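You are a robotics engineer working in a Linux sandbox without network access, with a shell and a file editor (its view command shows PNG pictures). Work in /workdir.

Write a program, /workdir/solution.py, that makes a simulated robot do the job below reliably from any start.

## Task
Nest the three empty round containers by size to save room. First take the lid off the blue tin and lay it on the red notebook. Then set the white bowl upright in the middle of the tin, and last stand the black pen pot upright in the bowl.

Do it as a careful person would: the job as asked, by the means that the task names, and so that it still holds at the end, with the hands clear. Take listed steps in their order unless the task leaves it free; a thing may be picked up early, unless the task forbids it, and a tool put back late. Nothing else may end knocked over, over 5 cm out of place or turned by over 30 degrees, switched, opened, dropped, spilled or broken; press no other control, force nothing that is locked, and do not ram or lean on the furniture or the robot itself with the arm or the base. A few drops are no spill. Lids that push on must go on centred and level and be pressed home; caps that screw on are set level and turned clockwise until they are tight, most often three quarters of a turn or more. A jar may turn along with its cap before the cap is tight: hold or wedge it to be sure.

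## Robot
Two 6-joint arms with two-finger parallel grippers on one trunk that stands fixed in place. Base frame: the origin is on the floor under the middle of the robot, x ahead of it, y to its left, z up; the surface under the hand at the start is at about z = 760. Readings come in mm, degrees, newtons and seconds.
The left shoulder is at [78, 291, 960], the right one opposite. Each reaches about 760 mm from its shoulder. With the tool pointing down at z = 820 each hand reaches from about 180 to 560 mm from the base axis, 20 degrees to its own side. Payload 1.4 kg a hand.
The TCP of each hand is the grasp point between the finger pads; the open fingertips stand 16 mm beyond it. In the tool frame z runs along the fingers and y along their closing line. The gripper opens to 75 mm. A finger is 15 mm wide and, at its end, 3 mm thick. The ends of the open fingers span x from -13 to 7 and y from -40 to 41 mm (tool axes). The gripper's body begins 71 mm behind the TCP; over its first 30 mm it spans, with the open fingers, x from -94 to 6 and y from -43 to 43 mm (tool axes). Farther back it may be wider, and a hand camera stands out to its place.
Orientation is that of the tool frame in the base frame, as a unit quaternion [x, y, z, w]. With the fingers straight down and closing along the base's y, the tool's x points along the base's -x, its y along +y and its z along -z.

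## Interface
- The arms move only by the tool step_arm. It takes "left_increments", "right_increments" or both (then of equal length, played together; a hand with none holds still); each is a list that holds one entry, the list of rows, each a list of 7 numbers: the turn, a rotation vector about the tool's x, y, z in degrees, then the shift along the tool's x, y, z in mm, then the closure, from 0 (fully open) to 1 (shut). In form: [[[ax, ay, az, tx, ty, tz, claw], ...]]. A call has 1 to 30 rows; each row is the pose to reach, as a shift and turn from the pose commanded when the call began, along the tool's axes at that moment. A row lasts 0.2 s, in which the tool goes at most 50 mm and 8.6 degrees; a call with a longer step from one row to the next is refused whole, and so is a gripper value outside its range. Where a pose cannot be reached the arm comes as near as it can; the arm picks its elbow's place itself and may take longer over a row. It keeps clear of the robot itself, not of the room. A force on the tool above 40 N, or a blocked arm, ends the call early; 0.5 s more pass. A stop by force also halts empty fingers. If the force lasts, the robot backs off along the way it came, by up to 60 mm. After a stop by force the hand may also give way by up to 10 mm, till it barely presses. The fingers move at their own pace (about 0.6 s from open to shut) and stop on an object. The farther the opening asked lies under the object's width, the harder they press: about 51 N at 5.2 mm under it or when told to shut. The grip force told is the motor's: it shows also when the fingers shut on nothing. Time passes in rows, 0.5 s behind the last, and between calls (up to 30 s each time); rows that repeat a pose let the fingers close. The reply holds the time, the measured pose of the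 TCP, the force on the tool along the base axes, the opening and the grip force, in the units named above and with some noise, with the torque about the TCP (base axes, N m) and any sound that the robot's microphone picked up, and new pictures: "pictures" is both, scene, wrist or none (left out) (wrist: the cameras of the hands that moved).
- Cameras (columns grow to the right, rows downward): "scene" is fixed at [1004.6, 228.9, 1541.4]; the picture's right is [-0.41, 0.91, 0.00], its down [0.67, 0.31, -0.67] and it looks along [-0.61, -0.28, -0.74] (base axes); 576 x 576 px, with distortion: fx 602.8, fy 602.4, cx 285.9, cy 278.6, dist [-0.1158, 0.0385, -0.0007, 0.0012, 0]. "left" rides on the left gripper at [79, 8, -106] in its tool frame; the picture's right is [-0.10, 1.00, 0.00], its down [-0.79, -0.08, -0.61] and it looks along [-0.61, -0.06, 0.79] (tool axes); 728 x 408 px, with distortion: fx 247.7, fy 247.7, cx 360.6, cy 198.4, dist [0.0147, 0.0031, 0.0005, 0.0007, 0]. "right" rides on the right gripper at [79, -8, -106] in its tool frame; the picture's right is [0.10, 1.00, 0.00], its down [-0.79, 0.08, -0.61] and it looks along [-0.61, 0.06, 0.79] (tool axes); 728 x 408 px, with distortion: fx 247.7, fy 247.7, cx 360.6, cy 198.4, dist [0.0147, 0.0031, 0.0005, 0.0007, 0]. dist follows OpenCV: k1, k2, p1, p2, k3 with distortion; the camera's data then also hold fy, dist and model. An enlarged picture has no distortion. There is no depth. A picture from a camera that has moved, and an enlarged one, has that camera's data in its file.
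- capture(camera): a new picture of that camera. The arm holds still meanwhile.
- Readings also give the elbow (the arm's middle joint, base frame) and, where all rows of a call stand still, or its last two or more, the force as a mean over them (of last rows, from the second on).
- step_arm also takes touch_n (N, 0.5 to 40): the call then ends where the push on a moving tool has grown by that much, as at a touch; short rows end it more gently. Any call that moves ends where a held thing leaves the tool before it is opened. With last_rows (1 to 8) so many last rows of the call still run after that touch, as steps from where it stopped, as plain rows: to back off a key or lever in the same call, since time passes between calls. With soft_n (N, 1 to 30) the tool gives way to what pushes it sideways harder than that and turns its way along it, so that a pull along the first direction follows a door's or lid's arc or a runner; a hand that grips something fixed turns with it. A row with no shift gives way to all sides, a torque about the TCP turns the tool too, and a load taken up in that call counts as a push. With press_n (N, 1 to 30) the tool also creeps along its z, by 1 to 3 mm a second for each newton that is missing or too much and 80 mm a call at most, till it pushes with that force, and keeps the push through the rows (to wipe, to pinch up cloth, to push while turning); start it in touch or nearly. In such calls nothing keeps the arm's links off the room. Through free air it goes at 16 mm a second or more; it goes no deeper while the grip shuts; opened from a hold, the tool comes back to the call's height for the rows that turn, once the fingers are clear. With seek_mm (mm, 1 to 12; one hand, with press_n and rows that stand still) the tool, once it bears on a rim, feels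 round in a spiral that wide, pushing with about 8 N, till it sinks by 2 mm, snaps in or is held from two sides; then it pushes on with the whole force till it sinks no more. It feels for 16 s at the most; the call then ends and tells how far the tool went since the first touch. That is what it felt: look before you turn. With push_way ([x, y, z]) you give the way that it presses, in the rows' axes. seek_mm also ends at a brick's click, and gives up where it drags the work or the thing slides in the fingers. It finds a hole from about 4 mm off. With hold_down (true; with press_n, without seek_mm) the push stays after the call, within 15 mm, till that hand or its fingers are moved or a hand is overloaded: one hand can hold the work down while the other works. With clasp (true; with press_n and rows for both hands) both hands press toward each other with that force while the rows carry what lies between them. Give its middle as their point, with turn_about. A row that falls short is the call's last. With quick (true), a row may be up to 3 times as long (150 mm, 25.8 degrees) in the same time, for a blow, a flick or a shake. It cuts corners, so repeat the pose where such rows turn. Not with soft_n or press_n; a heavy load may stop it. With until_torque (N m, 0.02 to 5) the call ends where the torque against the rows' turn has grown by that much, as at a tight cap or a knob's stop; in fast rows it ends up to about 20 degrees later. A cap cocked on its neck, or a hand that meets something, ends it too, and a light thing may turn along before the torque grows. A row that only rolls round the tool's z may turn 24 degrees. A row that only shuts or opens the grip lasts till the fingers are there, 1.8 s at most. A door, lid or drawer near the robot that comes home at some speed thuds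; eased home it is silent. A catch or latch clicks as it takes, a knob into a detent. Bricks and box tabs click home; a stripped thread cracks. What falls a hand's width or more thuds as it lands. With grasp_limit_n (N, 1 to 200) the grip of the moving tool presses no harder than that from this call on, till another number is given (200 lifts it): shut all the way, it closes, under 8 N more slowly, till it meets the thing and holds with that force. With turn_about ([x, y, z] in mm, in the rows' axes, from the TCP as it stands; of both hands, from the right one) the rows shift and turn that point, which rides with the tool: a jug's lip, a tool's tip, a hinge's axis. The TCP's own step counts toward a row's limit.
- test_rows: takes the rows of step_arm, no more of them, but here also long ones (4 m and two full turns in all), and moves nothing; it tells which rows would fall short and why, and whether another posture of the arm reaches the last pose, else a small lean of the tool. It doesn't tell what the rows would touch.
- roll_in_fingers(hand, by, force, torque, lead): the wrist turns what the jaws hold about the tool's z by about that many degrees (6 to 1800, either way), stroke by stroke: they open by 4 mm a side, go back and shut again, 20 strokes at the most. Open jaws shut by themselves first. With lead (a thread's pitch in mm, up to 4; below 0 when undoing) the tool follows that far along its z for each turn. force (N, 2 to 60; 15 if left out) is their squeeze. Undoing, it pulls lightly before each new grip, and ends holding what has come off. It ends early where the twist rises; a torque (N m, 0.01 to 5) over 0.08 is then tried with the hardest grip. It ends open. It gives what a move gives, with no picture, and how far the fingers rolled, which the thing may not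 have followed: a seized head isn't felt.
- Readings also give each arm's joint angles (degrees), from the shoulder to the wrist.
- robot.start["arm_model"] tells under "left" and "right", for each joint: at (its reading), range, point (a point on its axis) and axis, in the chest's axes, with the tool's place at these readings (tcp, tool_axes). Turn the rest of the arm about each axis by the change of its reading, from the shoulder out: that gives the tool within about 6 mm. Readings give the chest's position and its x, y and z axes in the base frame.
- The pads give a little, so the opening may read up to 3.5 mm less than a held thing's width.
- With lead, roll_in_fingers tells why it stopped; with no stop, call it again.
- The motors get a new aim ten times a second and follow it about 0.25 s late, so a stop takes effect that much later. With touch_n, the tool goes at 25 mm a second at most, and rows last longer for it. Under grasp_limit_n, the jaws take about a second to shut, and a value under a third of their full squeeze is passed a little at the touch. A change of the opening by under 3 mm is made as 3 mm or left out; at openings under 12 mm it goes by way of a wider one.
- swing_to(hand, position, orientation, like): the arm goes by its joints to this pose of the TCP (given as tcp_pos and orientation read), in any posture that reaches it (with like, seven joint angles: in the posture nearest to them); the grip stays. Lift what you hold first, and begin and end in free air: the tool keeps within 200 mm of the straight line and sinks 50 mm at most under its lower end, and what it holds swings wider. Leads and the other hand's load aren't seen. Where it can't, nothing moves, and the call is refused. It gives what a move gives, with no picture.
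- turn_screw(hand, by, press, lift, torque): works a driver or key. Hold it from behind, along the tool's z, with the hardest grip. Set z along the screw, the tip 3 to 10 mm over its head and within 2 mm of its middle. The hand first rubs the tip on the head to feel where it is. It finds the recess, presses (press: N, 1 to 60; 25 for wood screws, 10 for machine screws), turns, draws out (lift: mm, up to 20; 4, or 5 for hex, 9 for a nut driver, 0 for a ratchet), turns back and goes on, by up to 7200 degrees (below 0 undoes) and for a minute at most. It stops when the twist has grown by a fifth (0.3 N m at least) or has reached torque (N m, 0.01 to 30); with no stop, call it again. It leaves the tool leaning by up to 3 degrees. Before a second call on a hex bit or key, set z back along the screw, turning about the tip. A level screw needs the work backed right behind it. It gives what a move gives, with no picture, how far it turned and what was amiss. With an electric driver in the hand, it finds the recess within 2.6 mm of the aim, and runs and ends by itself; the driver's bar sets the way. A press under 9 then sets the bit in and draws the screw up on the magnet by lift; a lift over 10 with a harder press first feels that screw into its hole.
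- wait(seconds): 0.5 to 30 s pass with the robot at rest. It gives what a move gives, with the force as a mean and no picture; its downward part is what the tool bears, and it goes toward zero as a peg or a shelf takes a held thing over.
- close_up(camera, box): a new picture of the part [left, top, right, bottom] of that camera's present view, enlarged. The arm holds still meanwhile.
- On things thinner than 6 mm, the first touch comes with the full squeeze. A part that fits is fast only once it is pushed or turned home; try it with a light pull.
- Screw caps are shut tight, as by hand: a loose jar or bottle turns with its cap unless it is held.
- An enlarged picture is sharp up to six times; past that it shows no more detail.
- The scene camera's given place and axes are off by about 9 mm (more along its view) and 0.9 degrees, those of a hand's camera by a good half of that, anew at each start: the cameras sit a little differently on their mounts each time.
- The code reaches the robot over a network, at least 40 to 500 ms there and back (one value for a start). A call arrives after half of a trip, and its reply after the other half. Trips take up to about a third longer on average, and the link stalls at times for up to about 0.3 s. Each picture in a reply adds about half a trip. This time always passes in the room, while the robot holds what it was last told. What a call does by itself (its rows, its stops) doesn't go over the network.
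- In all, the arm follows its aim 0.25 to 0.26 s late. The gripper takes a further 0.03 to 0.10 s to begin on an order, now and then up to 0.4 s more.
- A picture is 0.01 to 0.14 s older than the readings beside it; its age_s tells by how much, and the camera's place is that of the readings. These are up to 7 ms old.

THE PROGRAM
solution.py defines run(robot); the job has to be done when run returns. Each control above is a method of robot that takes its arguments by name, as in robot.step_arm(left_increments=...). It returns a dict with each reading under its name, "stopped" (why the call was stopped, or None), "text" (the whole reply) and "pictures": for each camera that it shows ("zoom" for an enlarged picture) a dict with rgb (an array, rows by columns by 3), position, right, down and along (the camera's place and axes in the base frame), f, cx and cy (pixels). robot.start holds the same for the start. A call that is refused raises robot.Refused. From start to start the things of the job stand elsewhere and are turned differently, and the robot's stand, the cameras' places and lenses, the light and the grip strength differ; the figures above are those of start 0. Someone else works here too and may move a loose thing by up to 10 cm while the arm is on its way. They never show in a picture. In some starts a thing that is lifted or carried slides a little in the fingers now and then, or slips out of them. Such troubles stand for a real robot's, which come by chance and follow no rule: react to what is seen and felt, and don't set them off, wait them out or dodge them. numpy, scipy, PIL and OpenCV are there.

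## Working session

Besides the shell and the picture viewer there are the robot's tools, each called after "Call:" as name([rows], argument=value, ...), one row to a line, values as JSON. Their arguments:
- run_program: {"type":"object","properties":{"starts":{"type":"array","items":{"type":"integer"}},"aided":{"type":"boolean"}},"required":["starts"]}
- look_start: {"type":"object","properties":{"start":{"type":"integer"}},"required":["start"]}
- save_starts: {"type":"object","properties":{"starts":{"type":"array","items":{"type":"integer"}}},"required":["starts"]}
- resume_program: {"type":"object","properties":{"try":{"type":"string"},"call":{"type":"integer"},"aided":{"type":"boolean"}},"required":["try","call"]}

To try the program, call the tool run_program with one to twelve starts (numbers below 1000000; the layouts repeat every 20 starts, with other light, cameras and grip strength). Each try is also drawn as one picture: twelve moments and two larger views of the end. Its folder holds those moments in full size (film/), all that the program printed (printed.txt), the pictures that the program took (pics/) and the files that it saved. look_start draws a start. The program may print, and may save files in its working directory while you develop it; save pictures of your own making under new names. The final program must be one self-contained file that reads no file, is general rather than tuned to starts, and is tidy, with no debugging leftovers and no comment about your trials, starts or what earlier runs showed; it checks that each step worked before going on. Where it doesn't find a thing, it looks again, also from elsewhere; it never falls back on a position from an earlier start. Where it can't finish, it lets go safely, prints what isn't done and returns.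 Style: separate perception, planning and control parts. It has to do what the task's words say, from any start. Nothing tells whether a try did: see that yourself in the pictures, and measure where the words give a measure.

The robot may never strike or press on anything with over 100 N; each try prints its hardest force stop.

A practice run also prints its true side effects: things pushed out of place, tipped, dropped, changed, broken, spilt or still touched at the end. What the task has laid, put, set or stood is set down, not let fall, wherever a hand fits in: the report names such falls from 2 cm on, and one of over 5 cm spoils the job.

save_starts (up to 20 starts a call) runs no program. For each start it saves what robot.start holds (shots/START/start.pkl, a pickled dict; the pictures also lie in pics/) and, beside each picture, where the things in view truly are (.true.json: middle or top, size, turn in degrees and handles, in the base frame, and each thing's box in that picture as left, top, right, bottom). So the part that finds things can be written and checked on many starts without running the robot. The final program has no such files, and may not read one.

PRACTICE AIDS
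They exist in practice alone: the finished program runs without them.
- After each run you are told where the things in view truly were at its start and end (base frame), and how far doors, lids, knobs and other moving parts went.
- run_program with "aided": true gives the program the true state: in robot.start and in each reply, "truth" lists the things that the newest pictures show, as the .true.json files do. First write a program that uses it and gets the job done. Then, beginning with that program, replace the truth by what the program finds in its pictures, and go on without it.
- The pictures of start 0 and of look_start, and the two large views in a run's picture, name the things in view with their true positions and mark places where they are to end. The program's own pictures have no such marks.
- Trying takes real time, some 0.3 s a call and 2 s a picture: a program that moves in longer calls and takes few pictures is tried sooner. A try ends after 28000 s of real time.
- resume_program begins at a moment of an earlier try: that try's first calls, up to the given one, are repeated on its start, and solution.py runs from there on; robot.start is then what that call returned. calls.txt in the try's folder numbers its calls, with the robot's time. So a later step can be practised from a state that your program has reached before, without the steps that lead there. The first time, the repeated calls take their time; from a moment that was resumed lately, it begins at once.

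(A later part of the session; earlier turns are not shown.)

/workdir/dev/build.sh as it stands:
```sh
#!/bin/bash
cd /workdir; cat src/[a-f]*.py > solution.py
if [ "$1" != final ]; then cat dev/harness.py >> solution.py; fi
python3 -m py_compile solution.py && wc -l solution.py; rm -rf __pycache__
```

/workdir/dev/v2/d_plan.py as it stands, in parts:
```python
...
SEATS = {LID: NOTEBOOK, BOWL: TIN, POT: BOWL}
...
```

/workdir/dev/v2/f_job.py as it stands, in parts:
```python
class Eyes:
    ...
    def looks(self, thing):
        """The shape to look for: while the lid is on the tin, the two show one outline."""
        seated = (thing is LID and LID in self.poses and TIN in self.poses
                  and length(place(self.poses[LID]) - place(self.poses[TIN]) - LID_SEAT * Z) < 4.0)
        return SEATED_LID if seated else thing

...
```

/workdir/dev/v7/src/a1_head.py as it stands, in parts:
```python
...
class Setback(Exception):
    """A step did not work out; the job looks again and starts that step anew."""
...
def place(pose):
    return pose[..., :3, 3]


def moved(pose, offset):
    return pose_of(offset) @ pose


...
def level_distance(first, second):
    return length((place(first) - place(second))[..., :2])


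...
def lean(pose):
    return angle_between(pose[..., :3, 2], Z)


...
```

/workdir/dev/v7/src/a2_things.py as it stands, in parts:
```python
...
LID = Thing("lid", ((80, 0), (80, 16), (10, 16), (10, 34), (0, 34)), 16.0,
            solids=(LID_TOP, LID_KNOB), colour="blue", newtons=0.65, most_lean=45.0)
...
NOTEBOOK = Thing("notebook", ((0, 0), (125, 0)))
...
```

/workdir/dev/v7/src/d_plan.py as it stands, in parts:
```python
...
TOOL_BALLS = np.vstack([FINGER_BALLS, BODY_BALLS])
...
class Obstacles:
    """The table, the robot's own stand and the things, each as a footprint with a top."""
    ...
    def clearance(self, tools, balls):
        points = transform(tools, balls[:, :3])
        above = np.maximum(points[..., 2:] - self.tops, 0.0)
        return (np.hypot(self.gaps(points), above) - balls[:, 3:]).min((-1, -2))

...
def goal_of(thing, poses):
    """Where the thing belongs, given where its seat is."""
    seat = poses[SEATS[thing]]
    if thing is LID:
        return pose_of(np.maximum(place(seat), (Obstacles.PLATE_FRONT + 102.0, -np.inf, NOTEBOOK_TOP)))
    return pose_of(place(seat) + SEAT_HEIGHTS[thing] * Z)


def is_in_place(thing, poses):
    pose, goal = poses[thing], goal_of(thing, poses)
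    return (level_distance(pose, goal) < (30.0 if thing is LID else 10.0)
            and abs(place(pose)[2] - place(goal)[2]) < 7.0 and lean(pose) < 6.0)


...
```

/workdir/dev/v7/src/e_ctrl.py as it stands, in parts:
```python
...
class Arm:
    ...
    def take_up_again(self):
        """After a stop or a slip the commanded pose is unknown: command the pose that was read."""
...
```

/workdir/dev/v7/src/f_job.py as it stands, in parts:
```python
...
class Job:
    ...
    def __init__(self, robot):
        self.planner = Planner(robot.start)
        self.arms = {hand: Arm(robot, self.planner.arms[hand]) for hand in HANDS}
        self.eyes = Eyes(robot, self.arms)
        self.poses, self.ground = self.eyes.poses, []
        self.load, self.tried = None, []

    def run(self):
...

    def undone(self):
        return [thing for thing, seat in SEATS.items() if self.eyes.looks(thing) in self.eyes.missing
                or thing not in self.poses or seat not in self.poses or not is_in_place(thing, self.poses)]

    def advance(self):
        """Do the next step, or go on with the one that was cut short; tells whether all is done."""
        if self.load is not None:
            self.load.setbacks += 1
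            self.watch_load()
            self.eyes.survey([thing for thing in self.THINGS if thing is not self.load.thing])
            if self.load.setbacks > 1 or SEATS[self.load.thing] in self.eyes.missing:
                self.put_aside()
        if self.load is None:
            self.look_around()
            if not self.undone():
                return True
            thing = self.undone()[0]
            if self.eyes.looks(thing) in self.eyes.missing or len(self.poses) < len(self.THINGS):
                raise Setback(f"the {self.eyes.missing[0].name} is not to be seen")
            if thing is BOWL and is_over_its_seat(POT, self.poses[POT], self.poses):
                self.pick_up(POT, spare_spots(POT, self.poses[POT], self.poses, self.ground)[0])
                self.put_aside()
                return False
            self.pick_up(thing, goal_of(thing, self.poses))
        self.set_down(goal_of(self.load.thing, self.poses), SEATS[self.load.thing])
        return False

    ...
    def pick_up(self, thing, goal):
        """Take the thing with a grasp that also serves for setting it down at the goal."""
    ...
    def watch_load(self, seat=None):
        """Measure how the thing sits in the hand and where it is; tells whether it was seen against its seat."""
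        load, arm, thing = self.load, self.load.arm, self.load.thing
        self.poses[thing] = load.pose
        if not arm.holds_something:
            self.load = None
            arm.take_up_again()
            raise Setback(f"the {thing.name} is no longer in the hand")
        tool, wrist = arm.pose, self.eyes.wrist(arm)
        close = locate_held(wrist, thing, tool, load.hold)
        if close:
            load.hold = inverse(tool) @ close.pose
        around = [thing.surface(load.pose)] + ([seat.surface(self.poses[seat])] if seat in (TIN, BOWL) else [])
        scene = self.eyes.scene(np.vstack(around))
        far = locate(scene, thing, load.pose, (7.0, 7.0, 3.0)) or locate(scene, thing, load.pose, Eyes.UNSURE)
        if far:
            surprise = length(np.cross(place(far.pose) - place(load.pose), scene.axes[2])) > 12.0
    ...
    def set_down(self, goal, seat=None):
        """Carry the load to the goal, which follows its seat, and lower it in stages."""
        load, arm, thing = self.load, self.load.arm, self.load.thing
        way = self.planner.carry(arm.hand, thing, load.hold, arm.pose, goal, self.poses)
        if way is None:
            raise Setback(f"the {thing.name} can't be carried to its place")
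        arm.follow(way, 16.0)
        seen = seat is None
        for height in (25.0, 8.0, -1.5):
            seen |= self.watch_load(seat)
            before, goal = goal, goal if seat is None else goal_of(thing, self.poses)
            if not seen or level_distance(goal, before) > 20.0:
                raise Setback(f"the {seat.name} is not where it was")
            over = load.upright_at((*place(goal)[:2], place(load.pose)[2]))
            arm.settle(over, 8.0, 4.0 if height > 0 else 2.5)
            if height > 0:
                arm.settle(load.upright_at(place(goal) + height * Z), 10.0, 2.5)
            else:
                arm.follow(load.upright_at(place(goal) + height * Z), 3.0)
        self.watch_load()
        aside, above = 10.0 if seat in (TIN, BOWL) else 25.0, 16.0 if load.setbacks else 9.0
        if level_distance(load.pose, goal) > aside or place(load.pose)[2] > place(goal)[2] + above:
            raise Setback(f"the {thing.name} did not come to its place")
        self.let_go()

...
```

View /tmp/plate.png

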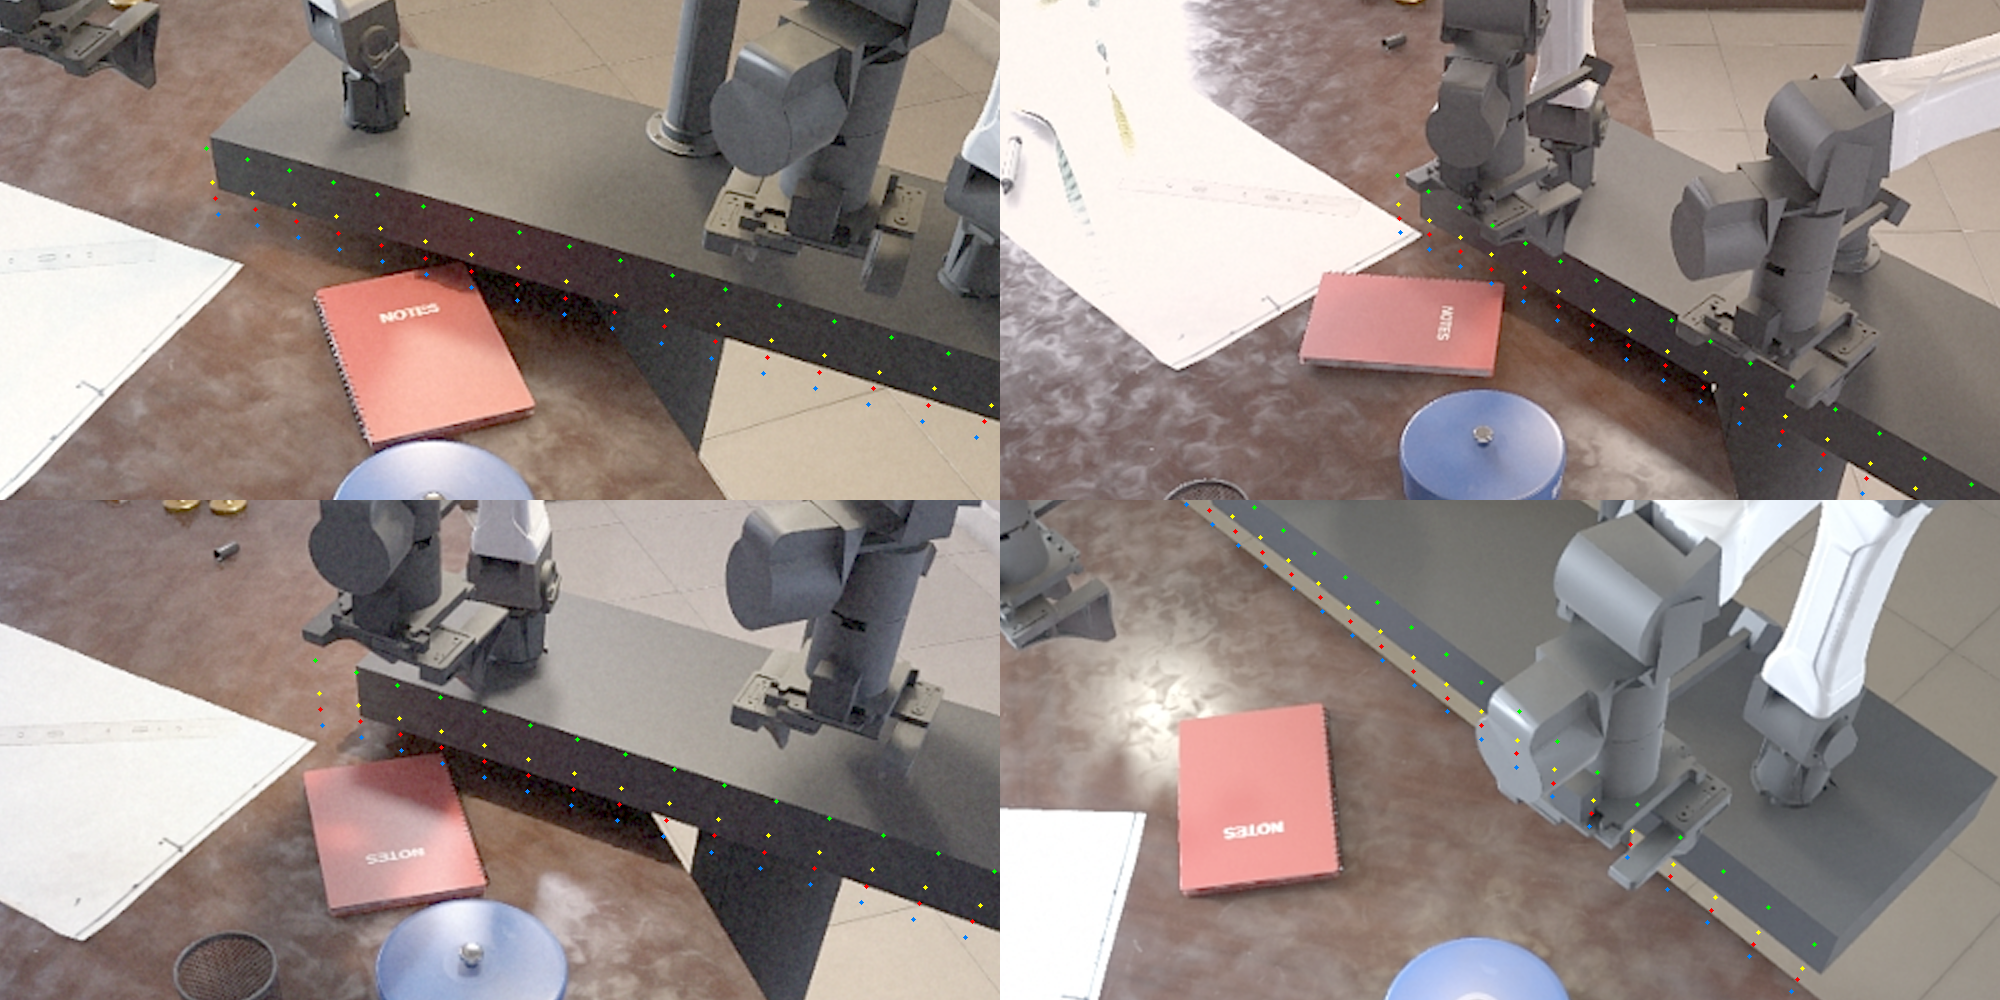

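```bash
cd /workdir && cat dev/mkdrops.py && cat dev/resume.py && python3 - <<'EOF'
import re
p='src/d_plan.py';s=open(p).read()
s=s.replace('''def is_in_place(thing, poses):
    pose, goal = poses[thing], goal_of(thing, poses)
    return (level_distance(pose, goal) < (30.0 if thing is LID else 10.0)
            and abs(place(pose)[2] - place(goal)[2]) < 7.0 and lean(pose) < 6.0)
''','''def tucked_in(goal, seat, tool):
    """The goal moved on toward the middle of its seat, below the robot's plate, as far as the tool stays clear."""
    shifts = np.linspace(0.0, 1.0, 11)[:, None] * (place(seat) - place(goal))
    clear = Obstacles({}).clearance(moved(tool, shifts[1:]), TOOL_BALLS) > 20.0
    return moved(goal, shifts[np.cumprod(clear).sum()])


def is_in_place(thing, poses):
    pose, goal = poses[thing], goal_of(thing, poses)
    aside = min(level_distance(pose, goal), level_distance(pose, poses[SEATS[thing]]))
    return aside < (30.0 if thing is LID else 10.0) and abs(place(pose)[2] - place(goal)[2]) < 7.0 and lean(pose) < 6.0
''')
s=s.replace('''    """Where the thing belongs, given where its seat is."""''','''    """Where the thing belongs, given where its seat is; the lid has to come down clear of the robot's plate."""''')
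open(p,'w').write(s)
p='src/f_job.py';s=open(p).read()
s=s.replace('''        self.load, self.tried = None, []
''','''        self.load, self.tried, self.fallen = None, [], set()
''')
s=s.replace('''    def undone(self):
        return [thing for thing, seat in SEATS.items() if self.eyes.looks(thing) in self.eyes.missing
                or thing not in self.poses or seat not in self.poses or not is_in_place(thing, self.poses)]
''','''    def undone(self):
        """The things that are not seen in their places, or have only fallen there."""
        return [thing for thing, seat in SEATS.items()
                if self.eyes.looks(thing) in self.eyes.missing or thing in self.fallen
                or thing not in self.poses or seat not in self.poses or not is_in_place(thing, self.poses)]
''')
s=s.replace('''                return False
            self.pick_up(thing, goal_of(thing, self.poses))
''','''                return False
            self.fallen.discard(thing)
            self.pick_up(thing, goal_of(thing, self.poses))
''')
s=s.replace('''            self.load = None
            arm.take_up_again()
''','''            self.load = None
            self.fallen.add(thing)
            arm.take_up_again()
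''')
s=s.replace('''                raise Setback(f"the {seat.name} is not where it was")
            over =''','''                raise Setback(f"the {seat.name} is not where it was")
            if seat is NOTEBOOK and height < 0:
                goal = tucked_in(goal, self.poses[seat], arm.reading)
            over =''')
open(p,'w').write(s)
EOF
diff -r dev/v7/src src; awk 'length>120' src/*.py
```

```text
# mkdrops.py start:thing=share[/tilt],... 
import sys,json,subprocess
N={'l':'lid','b':'bowl','p':'pen pot','n':'notebook'};D=[]
for a in sys.argv[1:]:
    s,r=a.split(':');t={o['name']:o for o in json.load(open(f'/workdir/shots/{int(s)%20}/pics/000_scene.true.json'))['things']}
    D.append((t['pen pot']['centre'][:2],{N[x[0]]:(float((x[2:]+'/0').split('/')[0]),float((x[2:]+'/0').split('/')[1])) for x in r.split(',')}))
subprocess.run('/workdir/dev/build.sh');open('/workdir/solution.py','a').write(open('/workdir/dev/drops.py').read().replace('DROPS_HERE',repr(D)))

_run2=run
def run(robot):
    for c in ('scene','left','right'):
        r=robot.capture(camera=c);robot.start.setdefault('pictures',{})[c]=r['pictures'][c]
        if c=='scene': T={o['name']:o for o in r['truth']}
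    if 'arm_model' not in robot.start:
        robot.start['arm_model']=pickle.loads(_AM)
    i0=Eyes.__init__
    def init(s,*a):
        i0(s,*a)
        for t,n in ((LID,'lid'),(TIN,'notions tin')): s.poses[t]=pose_of(T[n]['centre'][:2]+[T[n]['foot_top_z'][0]])
    Eyes.__init__=init
    l0=Eyes._level
    def lev(s,shapes):
        l0(s,[x for x in shapes if x is not LID]);s.poses[LID]=s.correction@s.poses[LID];s.confirm(LID,Eyes.UNSURE)
    Eyes._level=lev
    _run2(robot)
_AM=b'\x80\x04\x95\xad\x06\x00\x00\x00\x00\x00\x00}\x94(\x8c\x04left\x94}\x94(\x8c\x02at\x94]\x94(G@D\xbc(\xf5\xc2\x8f\\G@(B\x8f\\(\xf5\xc3G\x00\x00\x00\x00\x00\x00\x00\x00G@TFfffffG@U\xd5\xc2\x8f\\(\xf6G@V\x98\xf5\xc2\x8f\\)G@D\x91\xeb\x85\x1e\xb8Re\x8c\x05range\x94]\x94(]\x94(G\xc0b\x80\x00\x00\x00\x00\x00G@e\xa0\x00\x00\x00\x00\x00e]\x94(G\xc0V\x00\x00\x00\x00\x00\x00G@]\x80\x00\x00\x00\x00\x00e]\x94(G\x00\x00\x00\x00\x00\x00\x00\x00G\x00\x00\x00\x00\x00\x00\x00\x00e]\x94(G@\x00\x00\x00\x00\x00\x00\x00G@e\xe0\x00\x00\x00\x00\x00e]\x94(G\xc0V\x00\x00\x00\x00\x00\x00G@V\x00\x00\x00\x00\x00\x00e]\x94(G@\x00\x00\x00\x00\x00\x00\x00G@f@\x00\x00\x00\x00\x00e]\x94(G\xc0]\x80\x00\x00\x00\x00\x00G@]\x80\x00\x00\x00\x00\x00ee\x8c\x05point\x94]\x94(]\x94(G@N\x00\x00\x00\x00\x00\x00G@r\xc0\x00\x00\x00\x00\x00G\xc0Ds33333e]\x94(G@R\xc0\x00\x00\x00\x00\x00G@q\xeb33333G\x00\x00\x00\x00\x00\x00\x00\x00e]\x94(G@R\xc0\x00\x00\x00\x00\x00G@q\xeb33333G\x00\x00\x00\x00\x00\x00\x00\x00e]\x94(G@] \x00\x00\x00\x00\x00G@o@\x00\x00\x00\x00\x00G@p!\x99\x99\x99\x99\x9ae]\x94(G@r\xe4\xcc\xcc\xcc\xcc\xcdG@Us33333G@s\x0333333e]\x94(G@t\xb6fffffG@N\x0c\xcc\xcc\xcc\xcc\xcdG@l\xb9\x99\x99\x99\x99\x9ae]\x94(G@r\xdb33333G@U\xac\xcc\xcc\xcc\xcc\xcdG@h\\\xcc\xcc\xcc\xcc\xcdee\x8c\x04axis\x94]\x94(]\x94(G\x00\x00\x00\x00\x00\x00\x00\x00G\x00\x00\x00\x00\x00\x00\x00\x00G\xbf\xf0\x00\x00\x00\x00\x00\x00e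]\x94(G?\xe50\xbe\r\xed(\x8dG?\xe7\xfaC\xfe\\\x91\xd1G\x00\x00\x00\x00\x00\x00\x00\x00e]\x94(G\x00\x00\x00\x00\x00\x00\x00\x00G\x00\x00\x00\x00\x00\x00\x00\x00G\x00\x00\x00\x00\x00\x00\x00\x00e]\x94(G?\xe50\xbe\r\xed(\x8dG?\xe7\xfaC\xfe\\\x91\xd1G\x00\x00\x00\x00\x00\x00\x00\x00e]\x94(G?\xe50\xbe\r\xed(\x8dG?\xe7\xfaC\xfe\\\x91\xd1G\x00\x00\x00\x00\x00\x00\x00\x00e]\x94(G?\xe7\xfaC\xfe\\\x91\xd1G\xbf\xe50\xbe\r\xed(\x8dG\xbf\x84z\xe1G\xae\x14{e]\x94(G?g\xc1\xbd\xa5\x11\x9c\xe0G\xbf\x88*\x990\xbe\r\xedG?\xef\xff.H\xe8\xa7\x1eee\x8c\x06slides\x94]\x94(\x89\x89\x89\x89\x89\x89\x89e\x8c\x03tcp\x94]\x94(G@p\x14\xcc\xcc\xcc\xcc\xcdG@V \x00\x00\x00\x00\x00G@P\x06fffffe\x8c\ttool_axes\x94]\x94(]\x94(G\xbf\xf0\x00\x00\x00\x00\x00\x00G?w\xc1\xbd\xa5\x11\x9c\xe0G?h\x93t\xbcj~\xfae]\x94(G?w\xc1\xbd\xa5\x11\x9c\xe0G?\xef\xff.H\xe8\xa7\x1eG?\x88*\x990\xbe\r\xede]\x94(G\xbfg\xc1\xbd\xa5\x11\x9c\xe0G?\x88*\x990\xbe\r\xedG\xbf\xef\xff.H\xe8\xa7\x1eeeu\x8c\x05right\x94}\x94(h\x03]\x94(G@=@\x00\x00\x00\x00\x00G@(\xf0\xa3\xd7\n=qG\x00\x00\x00\x00\x00\x00\x00\x00G@Up\x00\x00\x00\x00\x00G@TL(\xf5\xc2\x8f\\G@Vc33333G@=\x14z\xe1G\xae\x14eh\x05]\x94(]\x94(G\xc0b\x80\x00\x00\x00\x00\x00G@e\xa0\x00\x00\x00\x00\x00e]\x94(G\xc0V\x00\x00\x00\x00\x00\x00G@]\x80\x00\x00\x00\x00\x00e]\x94(G\x00\x00\x00\x00\x00\x00\x00\x00G\x00\x00\x00\x00\x00\x00\x00\x00e]\x94(G@\x00\x00\x00\x00\x00\x00\x00G@e\xe0\x00\x00\x00\x00\x00e]\x94(G\xc0V\x00\x00\x00\x00\x00\x00G@V\x00\x00\x00\x00\x00\x00e]\x94(G@\x00\x00\x00\x00\x00\x00\x00G@f@\x00\x00\x00\x00\x00e]\x94(G\xc0]\x80\x00\x00\x00\x00\x00G@]\x80\x00\x00\x00\x00\x00eeh\x0e]\x94(]\x94(G@N\x00\x00\x00\x00\x00\x00G\xc0r\xc0\x00\x00\x00\x00\x00G\xc0Ds33333e]\x94(G@SY\x99\x99\x99\x99\x9aG\xc0r#33333G\x00\x00\x00\x00\x00\x00\x00\x00e]\x94(G@SY\x99\x99\x99\x99\x9aG\xc0r#33333G\x00\x00\x00\x00\x00\x00\x00\x00e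]\x94(G@_\xcc\xcc\xcc\xcc\xcc\xcdG\xc0pffffffG@p\x1c\xcc\xcc\xcc\xcc\xcde]\x94(G@u\xa333333G\xc0avfffffG@q\xa1\x99\x99\x99\x99\x9ae]\x94(G@w\xd6fffffG\xc0^\x00\x00\x00\x00\x00\x00G@j\x1333333e]\x94(G@u\xb1\x99\x99\x99\x99\x9aG\xc0a\\\xcc\xcc\xcc\xcc\xcdG@e\x99\x99\x99\x99\x99\x9aeeh\x17]\x94(]\x94(G\x00\x00\x00\x00\x00\x00\x00\x00G\x00\x00\x00\x00\x00\x00\x00\x00G?\xf0\x00\x00\x00\x00\x00\x00e]\x94(G\xbf\xdfE8\xef4\xd6\xa1G?\xeb\xeb\x85\x1e\xb8Q\xecG\x00\x00\x00\x00\x00\x00\x00\x00e]\x94(G\x00\x00\x00\x00\x00\x00\x00\x00G\x00\x00\x00\x00\x00\x00\x00\x00G\x00\x00\x00\x00\x00\x00\x00\x00e]\x94(G\xbf\xdfE8\xef4\xd6\xa1G?\xeb\xeb\x85\x1e\xb8Q\xecG\x00\x00\x00\x00\x00\x00\x00\x00e]\x94(G\xbf\xdfE8\xef4\xd6\xa1G?\xeb\xeb\x85\x1e\xb8Q\xecG\x00\x00\x00\x00\x00\x00\x00\x00e]\x94(G\xbf\xeb\xeb\x85\x1e\xb8Q\xecG\xbf\xdfE8\xef4\xd6\xa1G\xbf\x85\x18*\x990\xbe\x0ee]\x94(G?uL\x98_\x06\xf6\x94G?\x88*\x990\xbe\r\xedG\xbf\xef\xff.H\xe8\xa7\x1eeeh ]\x94(\x89\x89\x89\x89\x89\x89\x89eh"]\x94(G@r\xfc\xcc\xcc\xcc\xcc\xcdG\xc0a0\x00\x00\x00\x00\x00G@D\xcc\xcc\xcc\xcc\xcc\xcdeh$]\x94(]\x94(G\xbf\xf0\x00\x00\x00\x00\x00\x00G\xbfg\xc1\xbd\xa5\x11\x9c\xe0G\xbfuL\x98_\x06\xf6\x94e]\x94(G\xbfh\x93t\xbcj~\xfaG?\xef\xff.H\xe8\xa7\x1eG?\x88*\x990\xbe\r\xede]\x94(G?uL\x98_\x06\xf6\x94G?\x88*\x990\xbe\r\xedG\xbf\xef\xff.H\xe8\xa7\x1eeeuu.'
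diff -r dev/v7/src/d_plan.py src/d_plan.py
100c100
<     """Where the thing belongs, given where its seat is."""
---
>     """Where the thing belongs, given where its seat is; the lid has to come down clear of the robot's plate."""
106a107,113
> def tucked_in(goal, seat, tool):
>     """The goal moved on toward the middle of its seat, below the robot's plate, as far as the tool stays clear."""
>     shifts = np.linspace(0.0, 1.0, 11)[:, None] * (place(seat) - place(goal))
>     clear = Obstacles({}).clearance(moved(tool, shifts[1:]), TOOL_BALLS) > 20.0
>     return moved(goal, shifts[np.cumprod(clear).sum()])
> 
> 
109,110c116,117
<     return (level_distance(pose, goal) < (30.0 if thing is LID else 10.0)
<             and abs(place(pose)[2] - place(goal)[2]) < 7.0 and lean(pose) < 6.0)
---
>     aside = min(level_distance(pose, goal), level_distance(pose, poses[SEATS[thing]]))
>     return aside < (30.0 if thing is LID else 10.0) and abs(place(pose)[2] - place(goal)[2]) < 7.0 and lean(pose) < 6.0
diff -r dev/v7/src/f_job.py src/f_job.py
32c32
<         self.load, self.tried = None, []
---
>         self.load, self.tried, self.fallen = None, [], set()
45c45,47
<         return [thing for thing, seat in SEATS.items() if self.eyes.looks(thing) in self.eyes.missing
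---
>         """The things that are not seen in their places, or have only fallen there."""
>         return [thing for thing, seat in SEATS.items()
>                 if self.eyes.looks(thing) in self.eyes.missing or thing in self.fallen
66a69
>             self.fallen.discard(thing)
163a167
>             self.fallen.add(thing)
201a206,207
>             if seat is NOTEBOOK and height < 0:
>                 goal = tucked_in(goal, self.poses[seat], arm.reading)
```

```bash
cd /workdir && cat dev/drops.py
```

```text
# ---- recovery test: let go of a thing at a share of its way ----
_PLANS={(476,-37):{}, }
_DROPS=DROPS_HERE
_sd=Job.set_down
def _set_down(self,goal,seat=None):
    load=self.load;plan=_S['plan'];_S['blind'].discard(load.thing.name)
    if load.thing is LID: _S['blind'].discard('notebook')
    if seat is not None and load.thing.name in plan:
        share,tilt=plan.pop(load.thing.name);arm=load.arm
        way=self.planner.carry(arm.hand,load.thing,load.hold,arm.pose,goal,self.poses)
        way=way[:int(share*40)+1];arm.follow(way,16.0)
        if tilt: arm.follow(moved(arm.pose@turn(X,tilt),15*Z),16.0)
        _p('DROP',load.thing.name,place(load.pose))
        arm.bear()
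        try: arm.set_fingers(45.0)
        except Setback: pass
        try: arm.follow(moved(arm.pose,30*Z));arm.set_fingers(0.0)
        except Setback: pass
        raise Setback('test drop')
    return _sd(self,goal,seat)
Job.set_down=_set_down
_run2=run
def run(robot):
    o={x['name']:x for x in robot.start['truth']};_S['truth0']=np.array(o['pen pot']['centre'][:2]);t=_S['truth0']
    _S['plan']=dict(min(_DROPS,key=lambda d:length(np.array(d[0])-t))[1]);_S['blind']={k for k,v in _S['plan'].items() if v[0]<0}
    for k in _S['blind']: del _S['plan'][k]
    _run2(robot)
_cf,_se=Eyes.confirm,Eyes.search
Eyes.confirm=lambda s,shape,*a:shape.name not in _S['blind'] and _cf(s,shape,*a)
Eyes.search=lambda s,shape,view:None if shape.name in _S['blind'] and view.tag[1]=='scene' else _se(s,shape,view)
```

```bash
cd /workdir && python3 dev/mkdrops.py 130:b=1.0 136:p=1.0 120:b=1.0,p=1.0 126:b=0.85 123:p=0.9 128:l=1.0 && tail -32 solution.py | head -5
```

```text
1645 solution.py

# ---- recovery test: let go of a thing at a share of its way ----
_PLANS={(476,-37):{}, }
_DROPS=[([640.0, -122.0], {'bowl': (1.0, 0.0)}), ([573.0, -291.0], {'pen pot': (1.0, 0.0)}), ([745.0, -80.0], {'bowl': (1.0, 0.0), 'pen pot': (1.0, 0.0)}), ([721.0, -110.0], {'bowl': (0.85, 0.0)}), ([669.0, -199.0], {'pen pot': (0.9, 0.0)}), ([606.0, -155.0], {'lid': (1.0, 0.0)})]
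_sd=Job.set_down
```

Call:
run_program(starts=[130,136,120,126,123,128], aided=true)

```text
start 130: the program ran to its end; ended at 238 s after 148 calls; force stops 0; side effects: none; picture: runs/027_start130/film.png
truly, at the start (base frame, mm): notions tin middle [405.0, -108.0, 785.0], turned -135.0 degrees; notebook middle [262.0, -398.0, 767.0], turned 33.0 degrees; button bowl middle [549.0, 185.0, 794.0], turned 10.0 degrees; pen pot middle [640.0, -122.0, 809.0], turned 170.0 degrees; button bowl top [549.0, 185.0, 768.0], turned 10.0 degrees; lid middle [405.0, -108.0, 813.0], turned -135.0 degrees; clear ruler middle [251.0, -667.0, 762.0], turned 121.0 degrees; pattern paper middle [323.0, -717.0, 760.0], its own corners [[155.0, -439.0, 762.0], [128.0, -973.0, 761.0], [487.0, -994.0, 768.0], [511.0, -460.0, 764.0]], 100% lying open
truly, at the end (base frame, mm): notions tin middle [406.0, -107.0, 785.0], turned -135.0 degrees; notebook middle [262.0, -398.0, 766.0], turned 33.0 degrees; button bowl middle [406.0, -108.0, 801.0], turned -31.0 degrees; pen pot middle [406.0, -108.0, 830.0], turned -180.0 degrees; button bowl top [406.0, -108.0, 775.0], turned -31.0 degrees; lid middle [266.0, -393.0, 790.0], turned 151.0 degrees; clear ruler middle [251.0, -667.0, 762.0], turned 121.0 degrees; pattern paper middle [323.0, -717.0, 760.0], its own corners [[155.0, -439.0, 762.0], [128.0, -973.0, 761.0], [487.0, -994.0, 768.0], [511.0, -460.0, 764.0]], 100% lying open
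[66] Setback: test drop.
[67] Setback: the bowl is no longer in the hand.
[148] Done
calls 148 clock 235.5 real 351

start 136: the program ran to its end; ended at 295 s after 155 calls; force stops 0; side effects: pen pot was dropped, not set down; pen pot was let fall 8 cm into its place; picture: runs/027_start136/film.png
truly, at the start (base frame, mm): notions tin middle [440.0, -143.0, 785.0], turned -135.0 degrees; notebook middle [278.0, -322.0, 766.0], turned -49.0 degrees; button bowl middle [691.0, 6.0, 794.0], turned -16.0 degrees; pen pot middle [573.0, -291.0, 809.0], turned -125.0 degrees; button bowl top [691.0, 6.0, 768.0], turned -16.0 degrees; lid middle [440.0, -143.0, 813.0], turned -135.0 degrees
truly, at the end (base frame, mm): notions tin middle [440.0, -143.0, 785.0], turned -135.0 degrees; notebook middle [278.0, -322.0, 766.0], turned -49.0 degrees; button bowl middle [440.0, -139.0, 801.0], turned -28.0 degrees; pen pot middle [440.0, -139.0, 830.0], turned -101.0 degrees; button bowl top [440.0, -139.0, 775.0], turned -28.0 degrees; lid middle [284.0, -321.0, 790.0], turned 164.0 degrees; clear ruler middle [286.0, -702.0, 762.0], turned 121.0 degrees; pattern paper middle [358.0, -752.0, 760.0], its own corners [[191.0, -474.0, 762.0], [164.0, -1008.0, 761.0], [522.0, -1029.0, 768.0], [546.0, -495.0, 764.0]], 100% lying open
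[105] Setback: test drop.
[106] Setback: the pen pot is no longer in the hand.
[155] Done
calls 155 clock 291.9 real 449

start 120: the program ran to its end; ended at 399 s after 190 calls; force stops 0; side effects: pen pot was dropped, not set down; pen pot was let fall 8 cm into its place; picture: runs/027_start120/film.png
truly, at the start (base frame, mm): notions tin middle [476.0, -37.0, 785.0], turned -135.0 degrees; notebook middle [269.0, -152.0, 766.0], turned 132.0 degrees; button bowl middle [635.0, 177.0, 794.0], turned 34.0 degrees; pen pot middle [745.0, -80.0, 809.0], turned -43.0 degrees; button bowl top [635.0, 177.0, 768.0], turned 34.0 degrees; clear ruler middle [322.0, -596.0, 762.0], turned 121.0 degrees; pattern paper middle [393.0, -646.0, 760.0], its own corners [[226.0, -368.0, 762.0], [199.0, -902.0, 761.0], [557.0, -923.0, 768.0], [582.0, -389.0, 764.0]], 100% lying open; lid middle [476.0, -37.0, 813.0], turned -135.0 degrees
truly, at the end (base frame, mm): notions tin middle [475.0, -37.0, 785.0], turned -135.0 degrees; notebook middle [269.0, -152.0, 766.0], turned 132.0 degrees; button bowl middle [476.0, -33.0, 801.0], turned 22.0 degrees; pen pot middle [476.0, -33.0, 830.0], turned -38.0 degrees; button bowl top [476.0, -33.0, 775.0], turned 22.0 degrees; clear ruler middle [322.0, -596.0, 762.0], turned 121.0 degrees; pattern paper middle [393.0, -646.0, 760.0], its own corners [[226.0, -368.0, 762.0], [199.0, -902.0, 761.0], [557.0, -923.0, 768.0], [582.0, -389.0, 764.0]], 100% lying open; lid middle [269.0, -148.0, 790.0], turned -106.0 degrees
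[67] Setback: test drop.
[68] Setback: the bowl is no longer in the hand.
[137] Setback: test drop.
[138] Setback: the pen pot is no longer in the hand.
[190] Done
calls 190 clock 394.5 real 572

start 126: the program ran to its end; ended at 426 s after 205 calls; force stops 0; side effects: none; picture: runs/027_start126/film.png
truly, at the start (base frame, mm): notions tin middle [476.0, -37.0, 785.0], turned -135.0 degrees; notebook middle [282.0, -337.0, 767.0], turned -122.0 degrees; button bowl middle [638.0, 214.0, 794.0], turned -135.0 degrees; pen pot middle [721.0, -109.0, 809.0], turned -29.0 degrees; lid middle [476.0, -37.0, 813.0], turned -135.0 degrees
truly, at the end (base frame, mm): notions tin middle [476.0, -37.0, 785.0], turned -135.0 degrees; notebook middle [282.0, -337.0, 766.0], turned -122.0 degrees; button bowl middle [479.0, -33.0, 801.0], turned -152.0 degrees; pen pot middle [479.0, -33.0, 830.0], turned -20.0 degrees; lid middle [283.0, -338.0, 790.0], turned 143.0 degrees; clear ruler middle [322.0, -596.0, 762.0], turned 121.0 degrees; pattern paper middle [393.0, -646.0, 760.0], its own corners [[226.0, -368.0, 760.0], [199.0, -902.0, 761.0], [557.0, -923.0, 768.0], [582.0, -389.0, 764.0]], 100% lying open
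[58] Setback: the bowl is not where it was.
[89] Setback: test drop.
[90] Setback: the bowl is no longer in the hand.
[120] Setback: the right arm stopped: stopped in row 12 (right hand): the held thing left the to
[121] Setback: the bowl is no longer in the hand.
[205] Done
calls 205 clock 421.4 real 594

start 123: the program ran to its end; ended at 567 s after 280 calls; force stops 0; side effects: none; picture: runs/027_start123/film.png
truly, at the start (base frame, mm): notions tin middle [405.0, -108.0, 785.0], turned -135.0 degrees; notebook middle [287.0, -335.0, 767.0], turned 38.0 degrees; button bowl middle [588.0, 145.0, 794.0], turned -166.0 degrees; pen pot middle [669.0, -199.0, 809.0], turned 18.0 degrees; button bowl top [588.0, 145.0, 768.0], turned -166.0 degrees; lid middle [405.0, -108.0, 813.0], turned -135.0 degrees
truly, at the end (base frame, mm): notions tin middle [405.0, -109.0, 785.0], turned -135.0 degrees; notebook middle [287.0, -335.0, 766.0], turned 38.0 degrees; button bowl middle [400.0, -108.0, 801.0], turned 179.0 degrees; pen pot middle [400.0, -108.0, 830.0], turned 155.0 degrees; button bowl top [400.0, -108.0, 775.0], turned 179.0 degrees; lid middle [291.0, -330.0, 790.0], turned 157.0 degrees; clear ruler middle [251.0, -667.0, 762.0], turned 121.0 degrees; pattern paper middle [323.0, -717.0, 760.0], its own corners [[155.0, -439.0, 762.0], [128.0, -973.0, 761.0], [487.0, -994.0, 768.0], [511.0, -460.0, 764.0]], 100% lying open
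[100] Setback: test drop.
[101] Setback: the pen pot is no longer in the hand.
[120] Setback: the right arm finds no way.
[137] Setback: the right arm finds no way.
[154] Setback: the right arm finds no way.
[280] Done
calls 280 clock 564.3 real 1053

start 128: the program ran to its end; ended at 305 s after 169 calls; force stops 0; side effects: none; picture: runs/027_start128/film.png
truly, at the start (base frame, mm): notions tin middle [440.0, -73.0, 785.0], turned -135.0 degrees; notebook middle [283.0, -310.0, 767.0], turned -39.0 degrees; button bowl middle [618.0, 126.0, 794.0], turned -13.0 degrees; pen pot middle [606.0, -155.0, 809.0], turned -69.0 degrees; button bowl top [618.0, 126.0, 768.0], turned -13.0 degrees; lid middle [440.0, -73.0, 813.0], turned -135.0 degrees
truly, at the end (base frame, mm): notions tin middle [440.0, -73.0, 785.0], turned -135.0 degrees; notebook middle [283.0, -310.0, 767.0], turned -39.0 degrees; button bowl middle [440.0, -74.0, 801.0], turned -38.0 degrees; pen pot middle [440.0, -74.0, 830.0], turned -59.0 degrees; button bowl top [440.0, -74.0, 775.0], turned -38.0 degrees; lid middle [287.0, -307.0, 790.0], turned 135.0 degrees; clear ruler middle [286.0, -632.0, 762.0], turned 121.0 degrees; pattern paper middle [358.0, -681.0, 760.0], its own corners [[191.0, -404.0, 762.0], [164.0, -938.0, 761.0], [522.0, -958.0, 768.0], [546.0, -424.0, 764.0]], 100% lying open
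[28] Setback: test drop.
[29] Setback: the lid is no longer in the hand.
[84] Setback: the bowl is not where it was.
[169] Done
calls 169 clock 301.1 real 472
```

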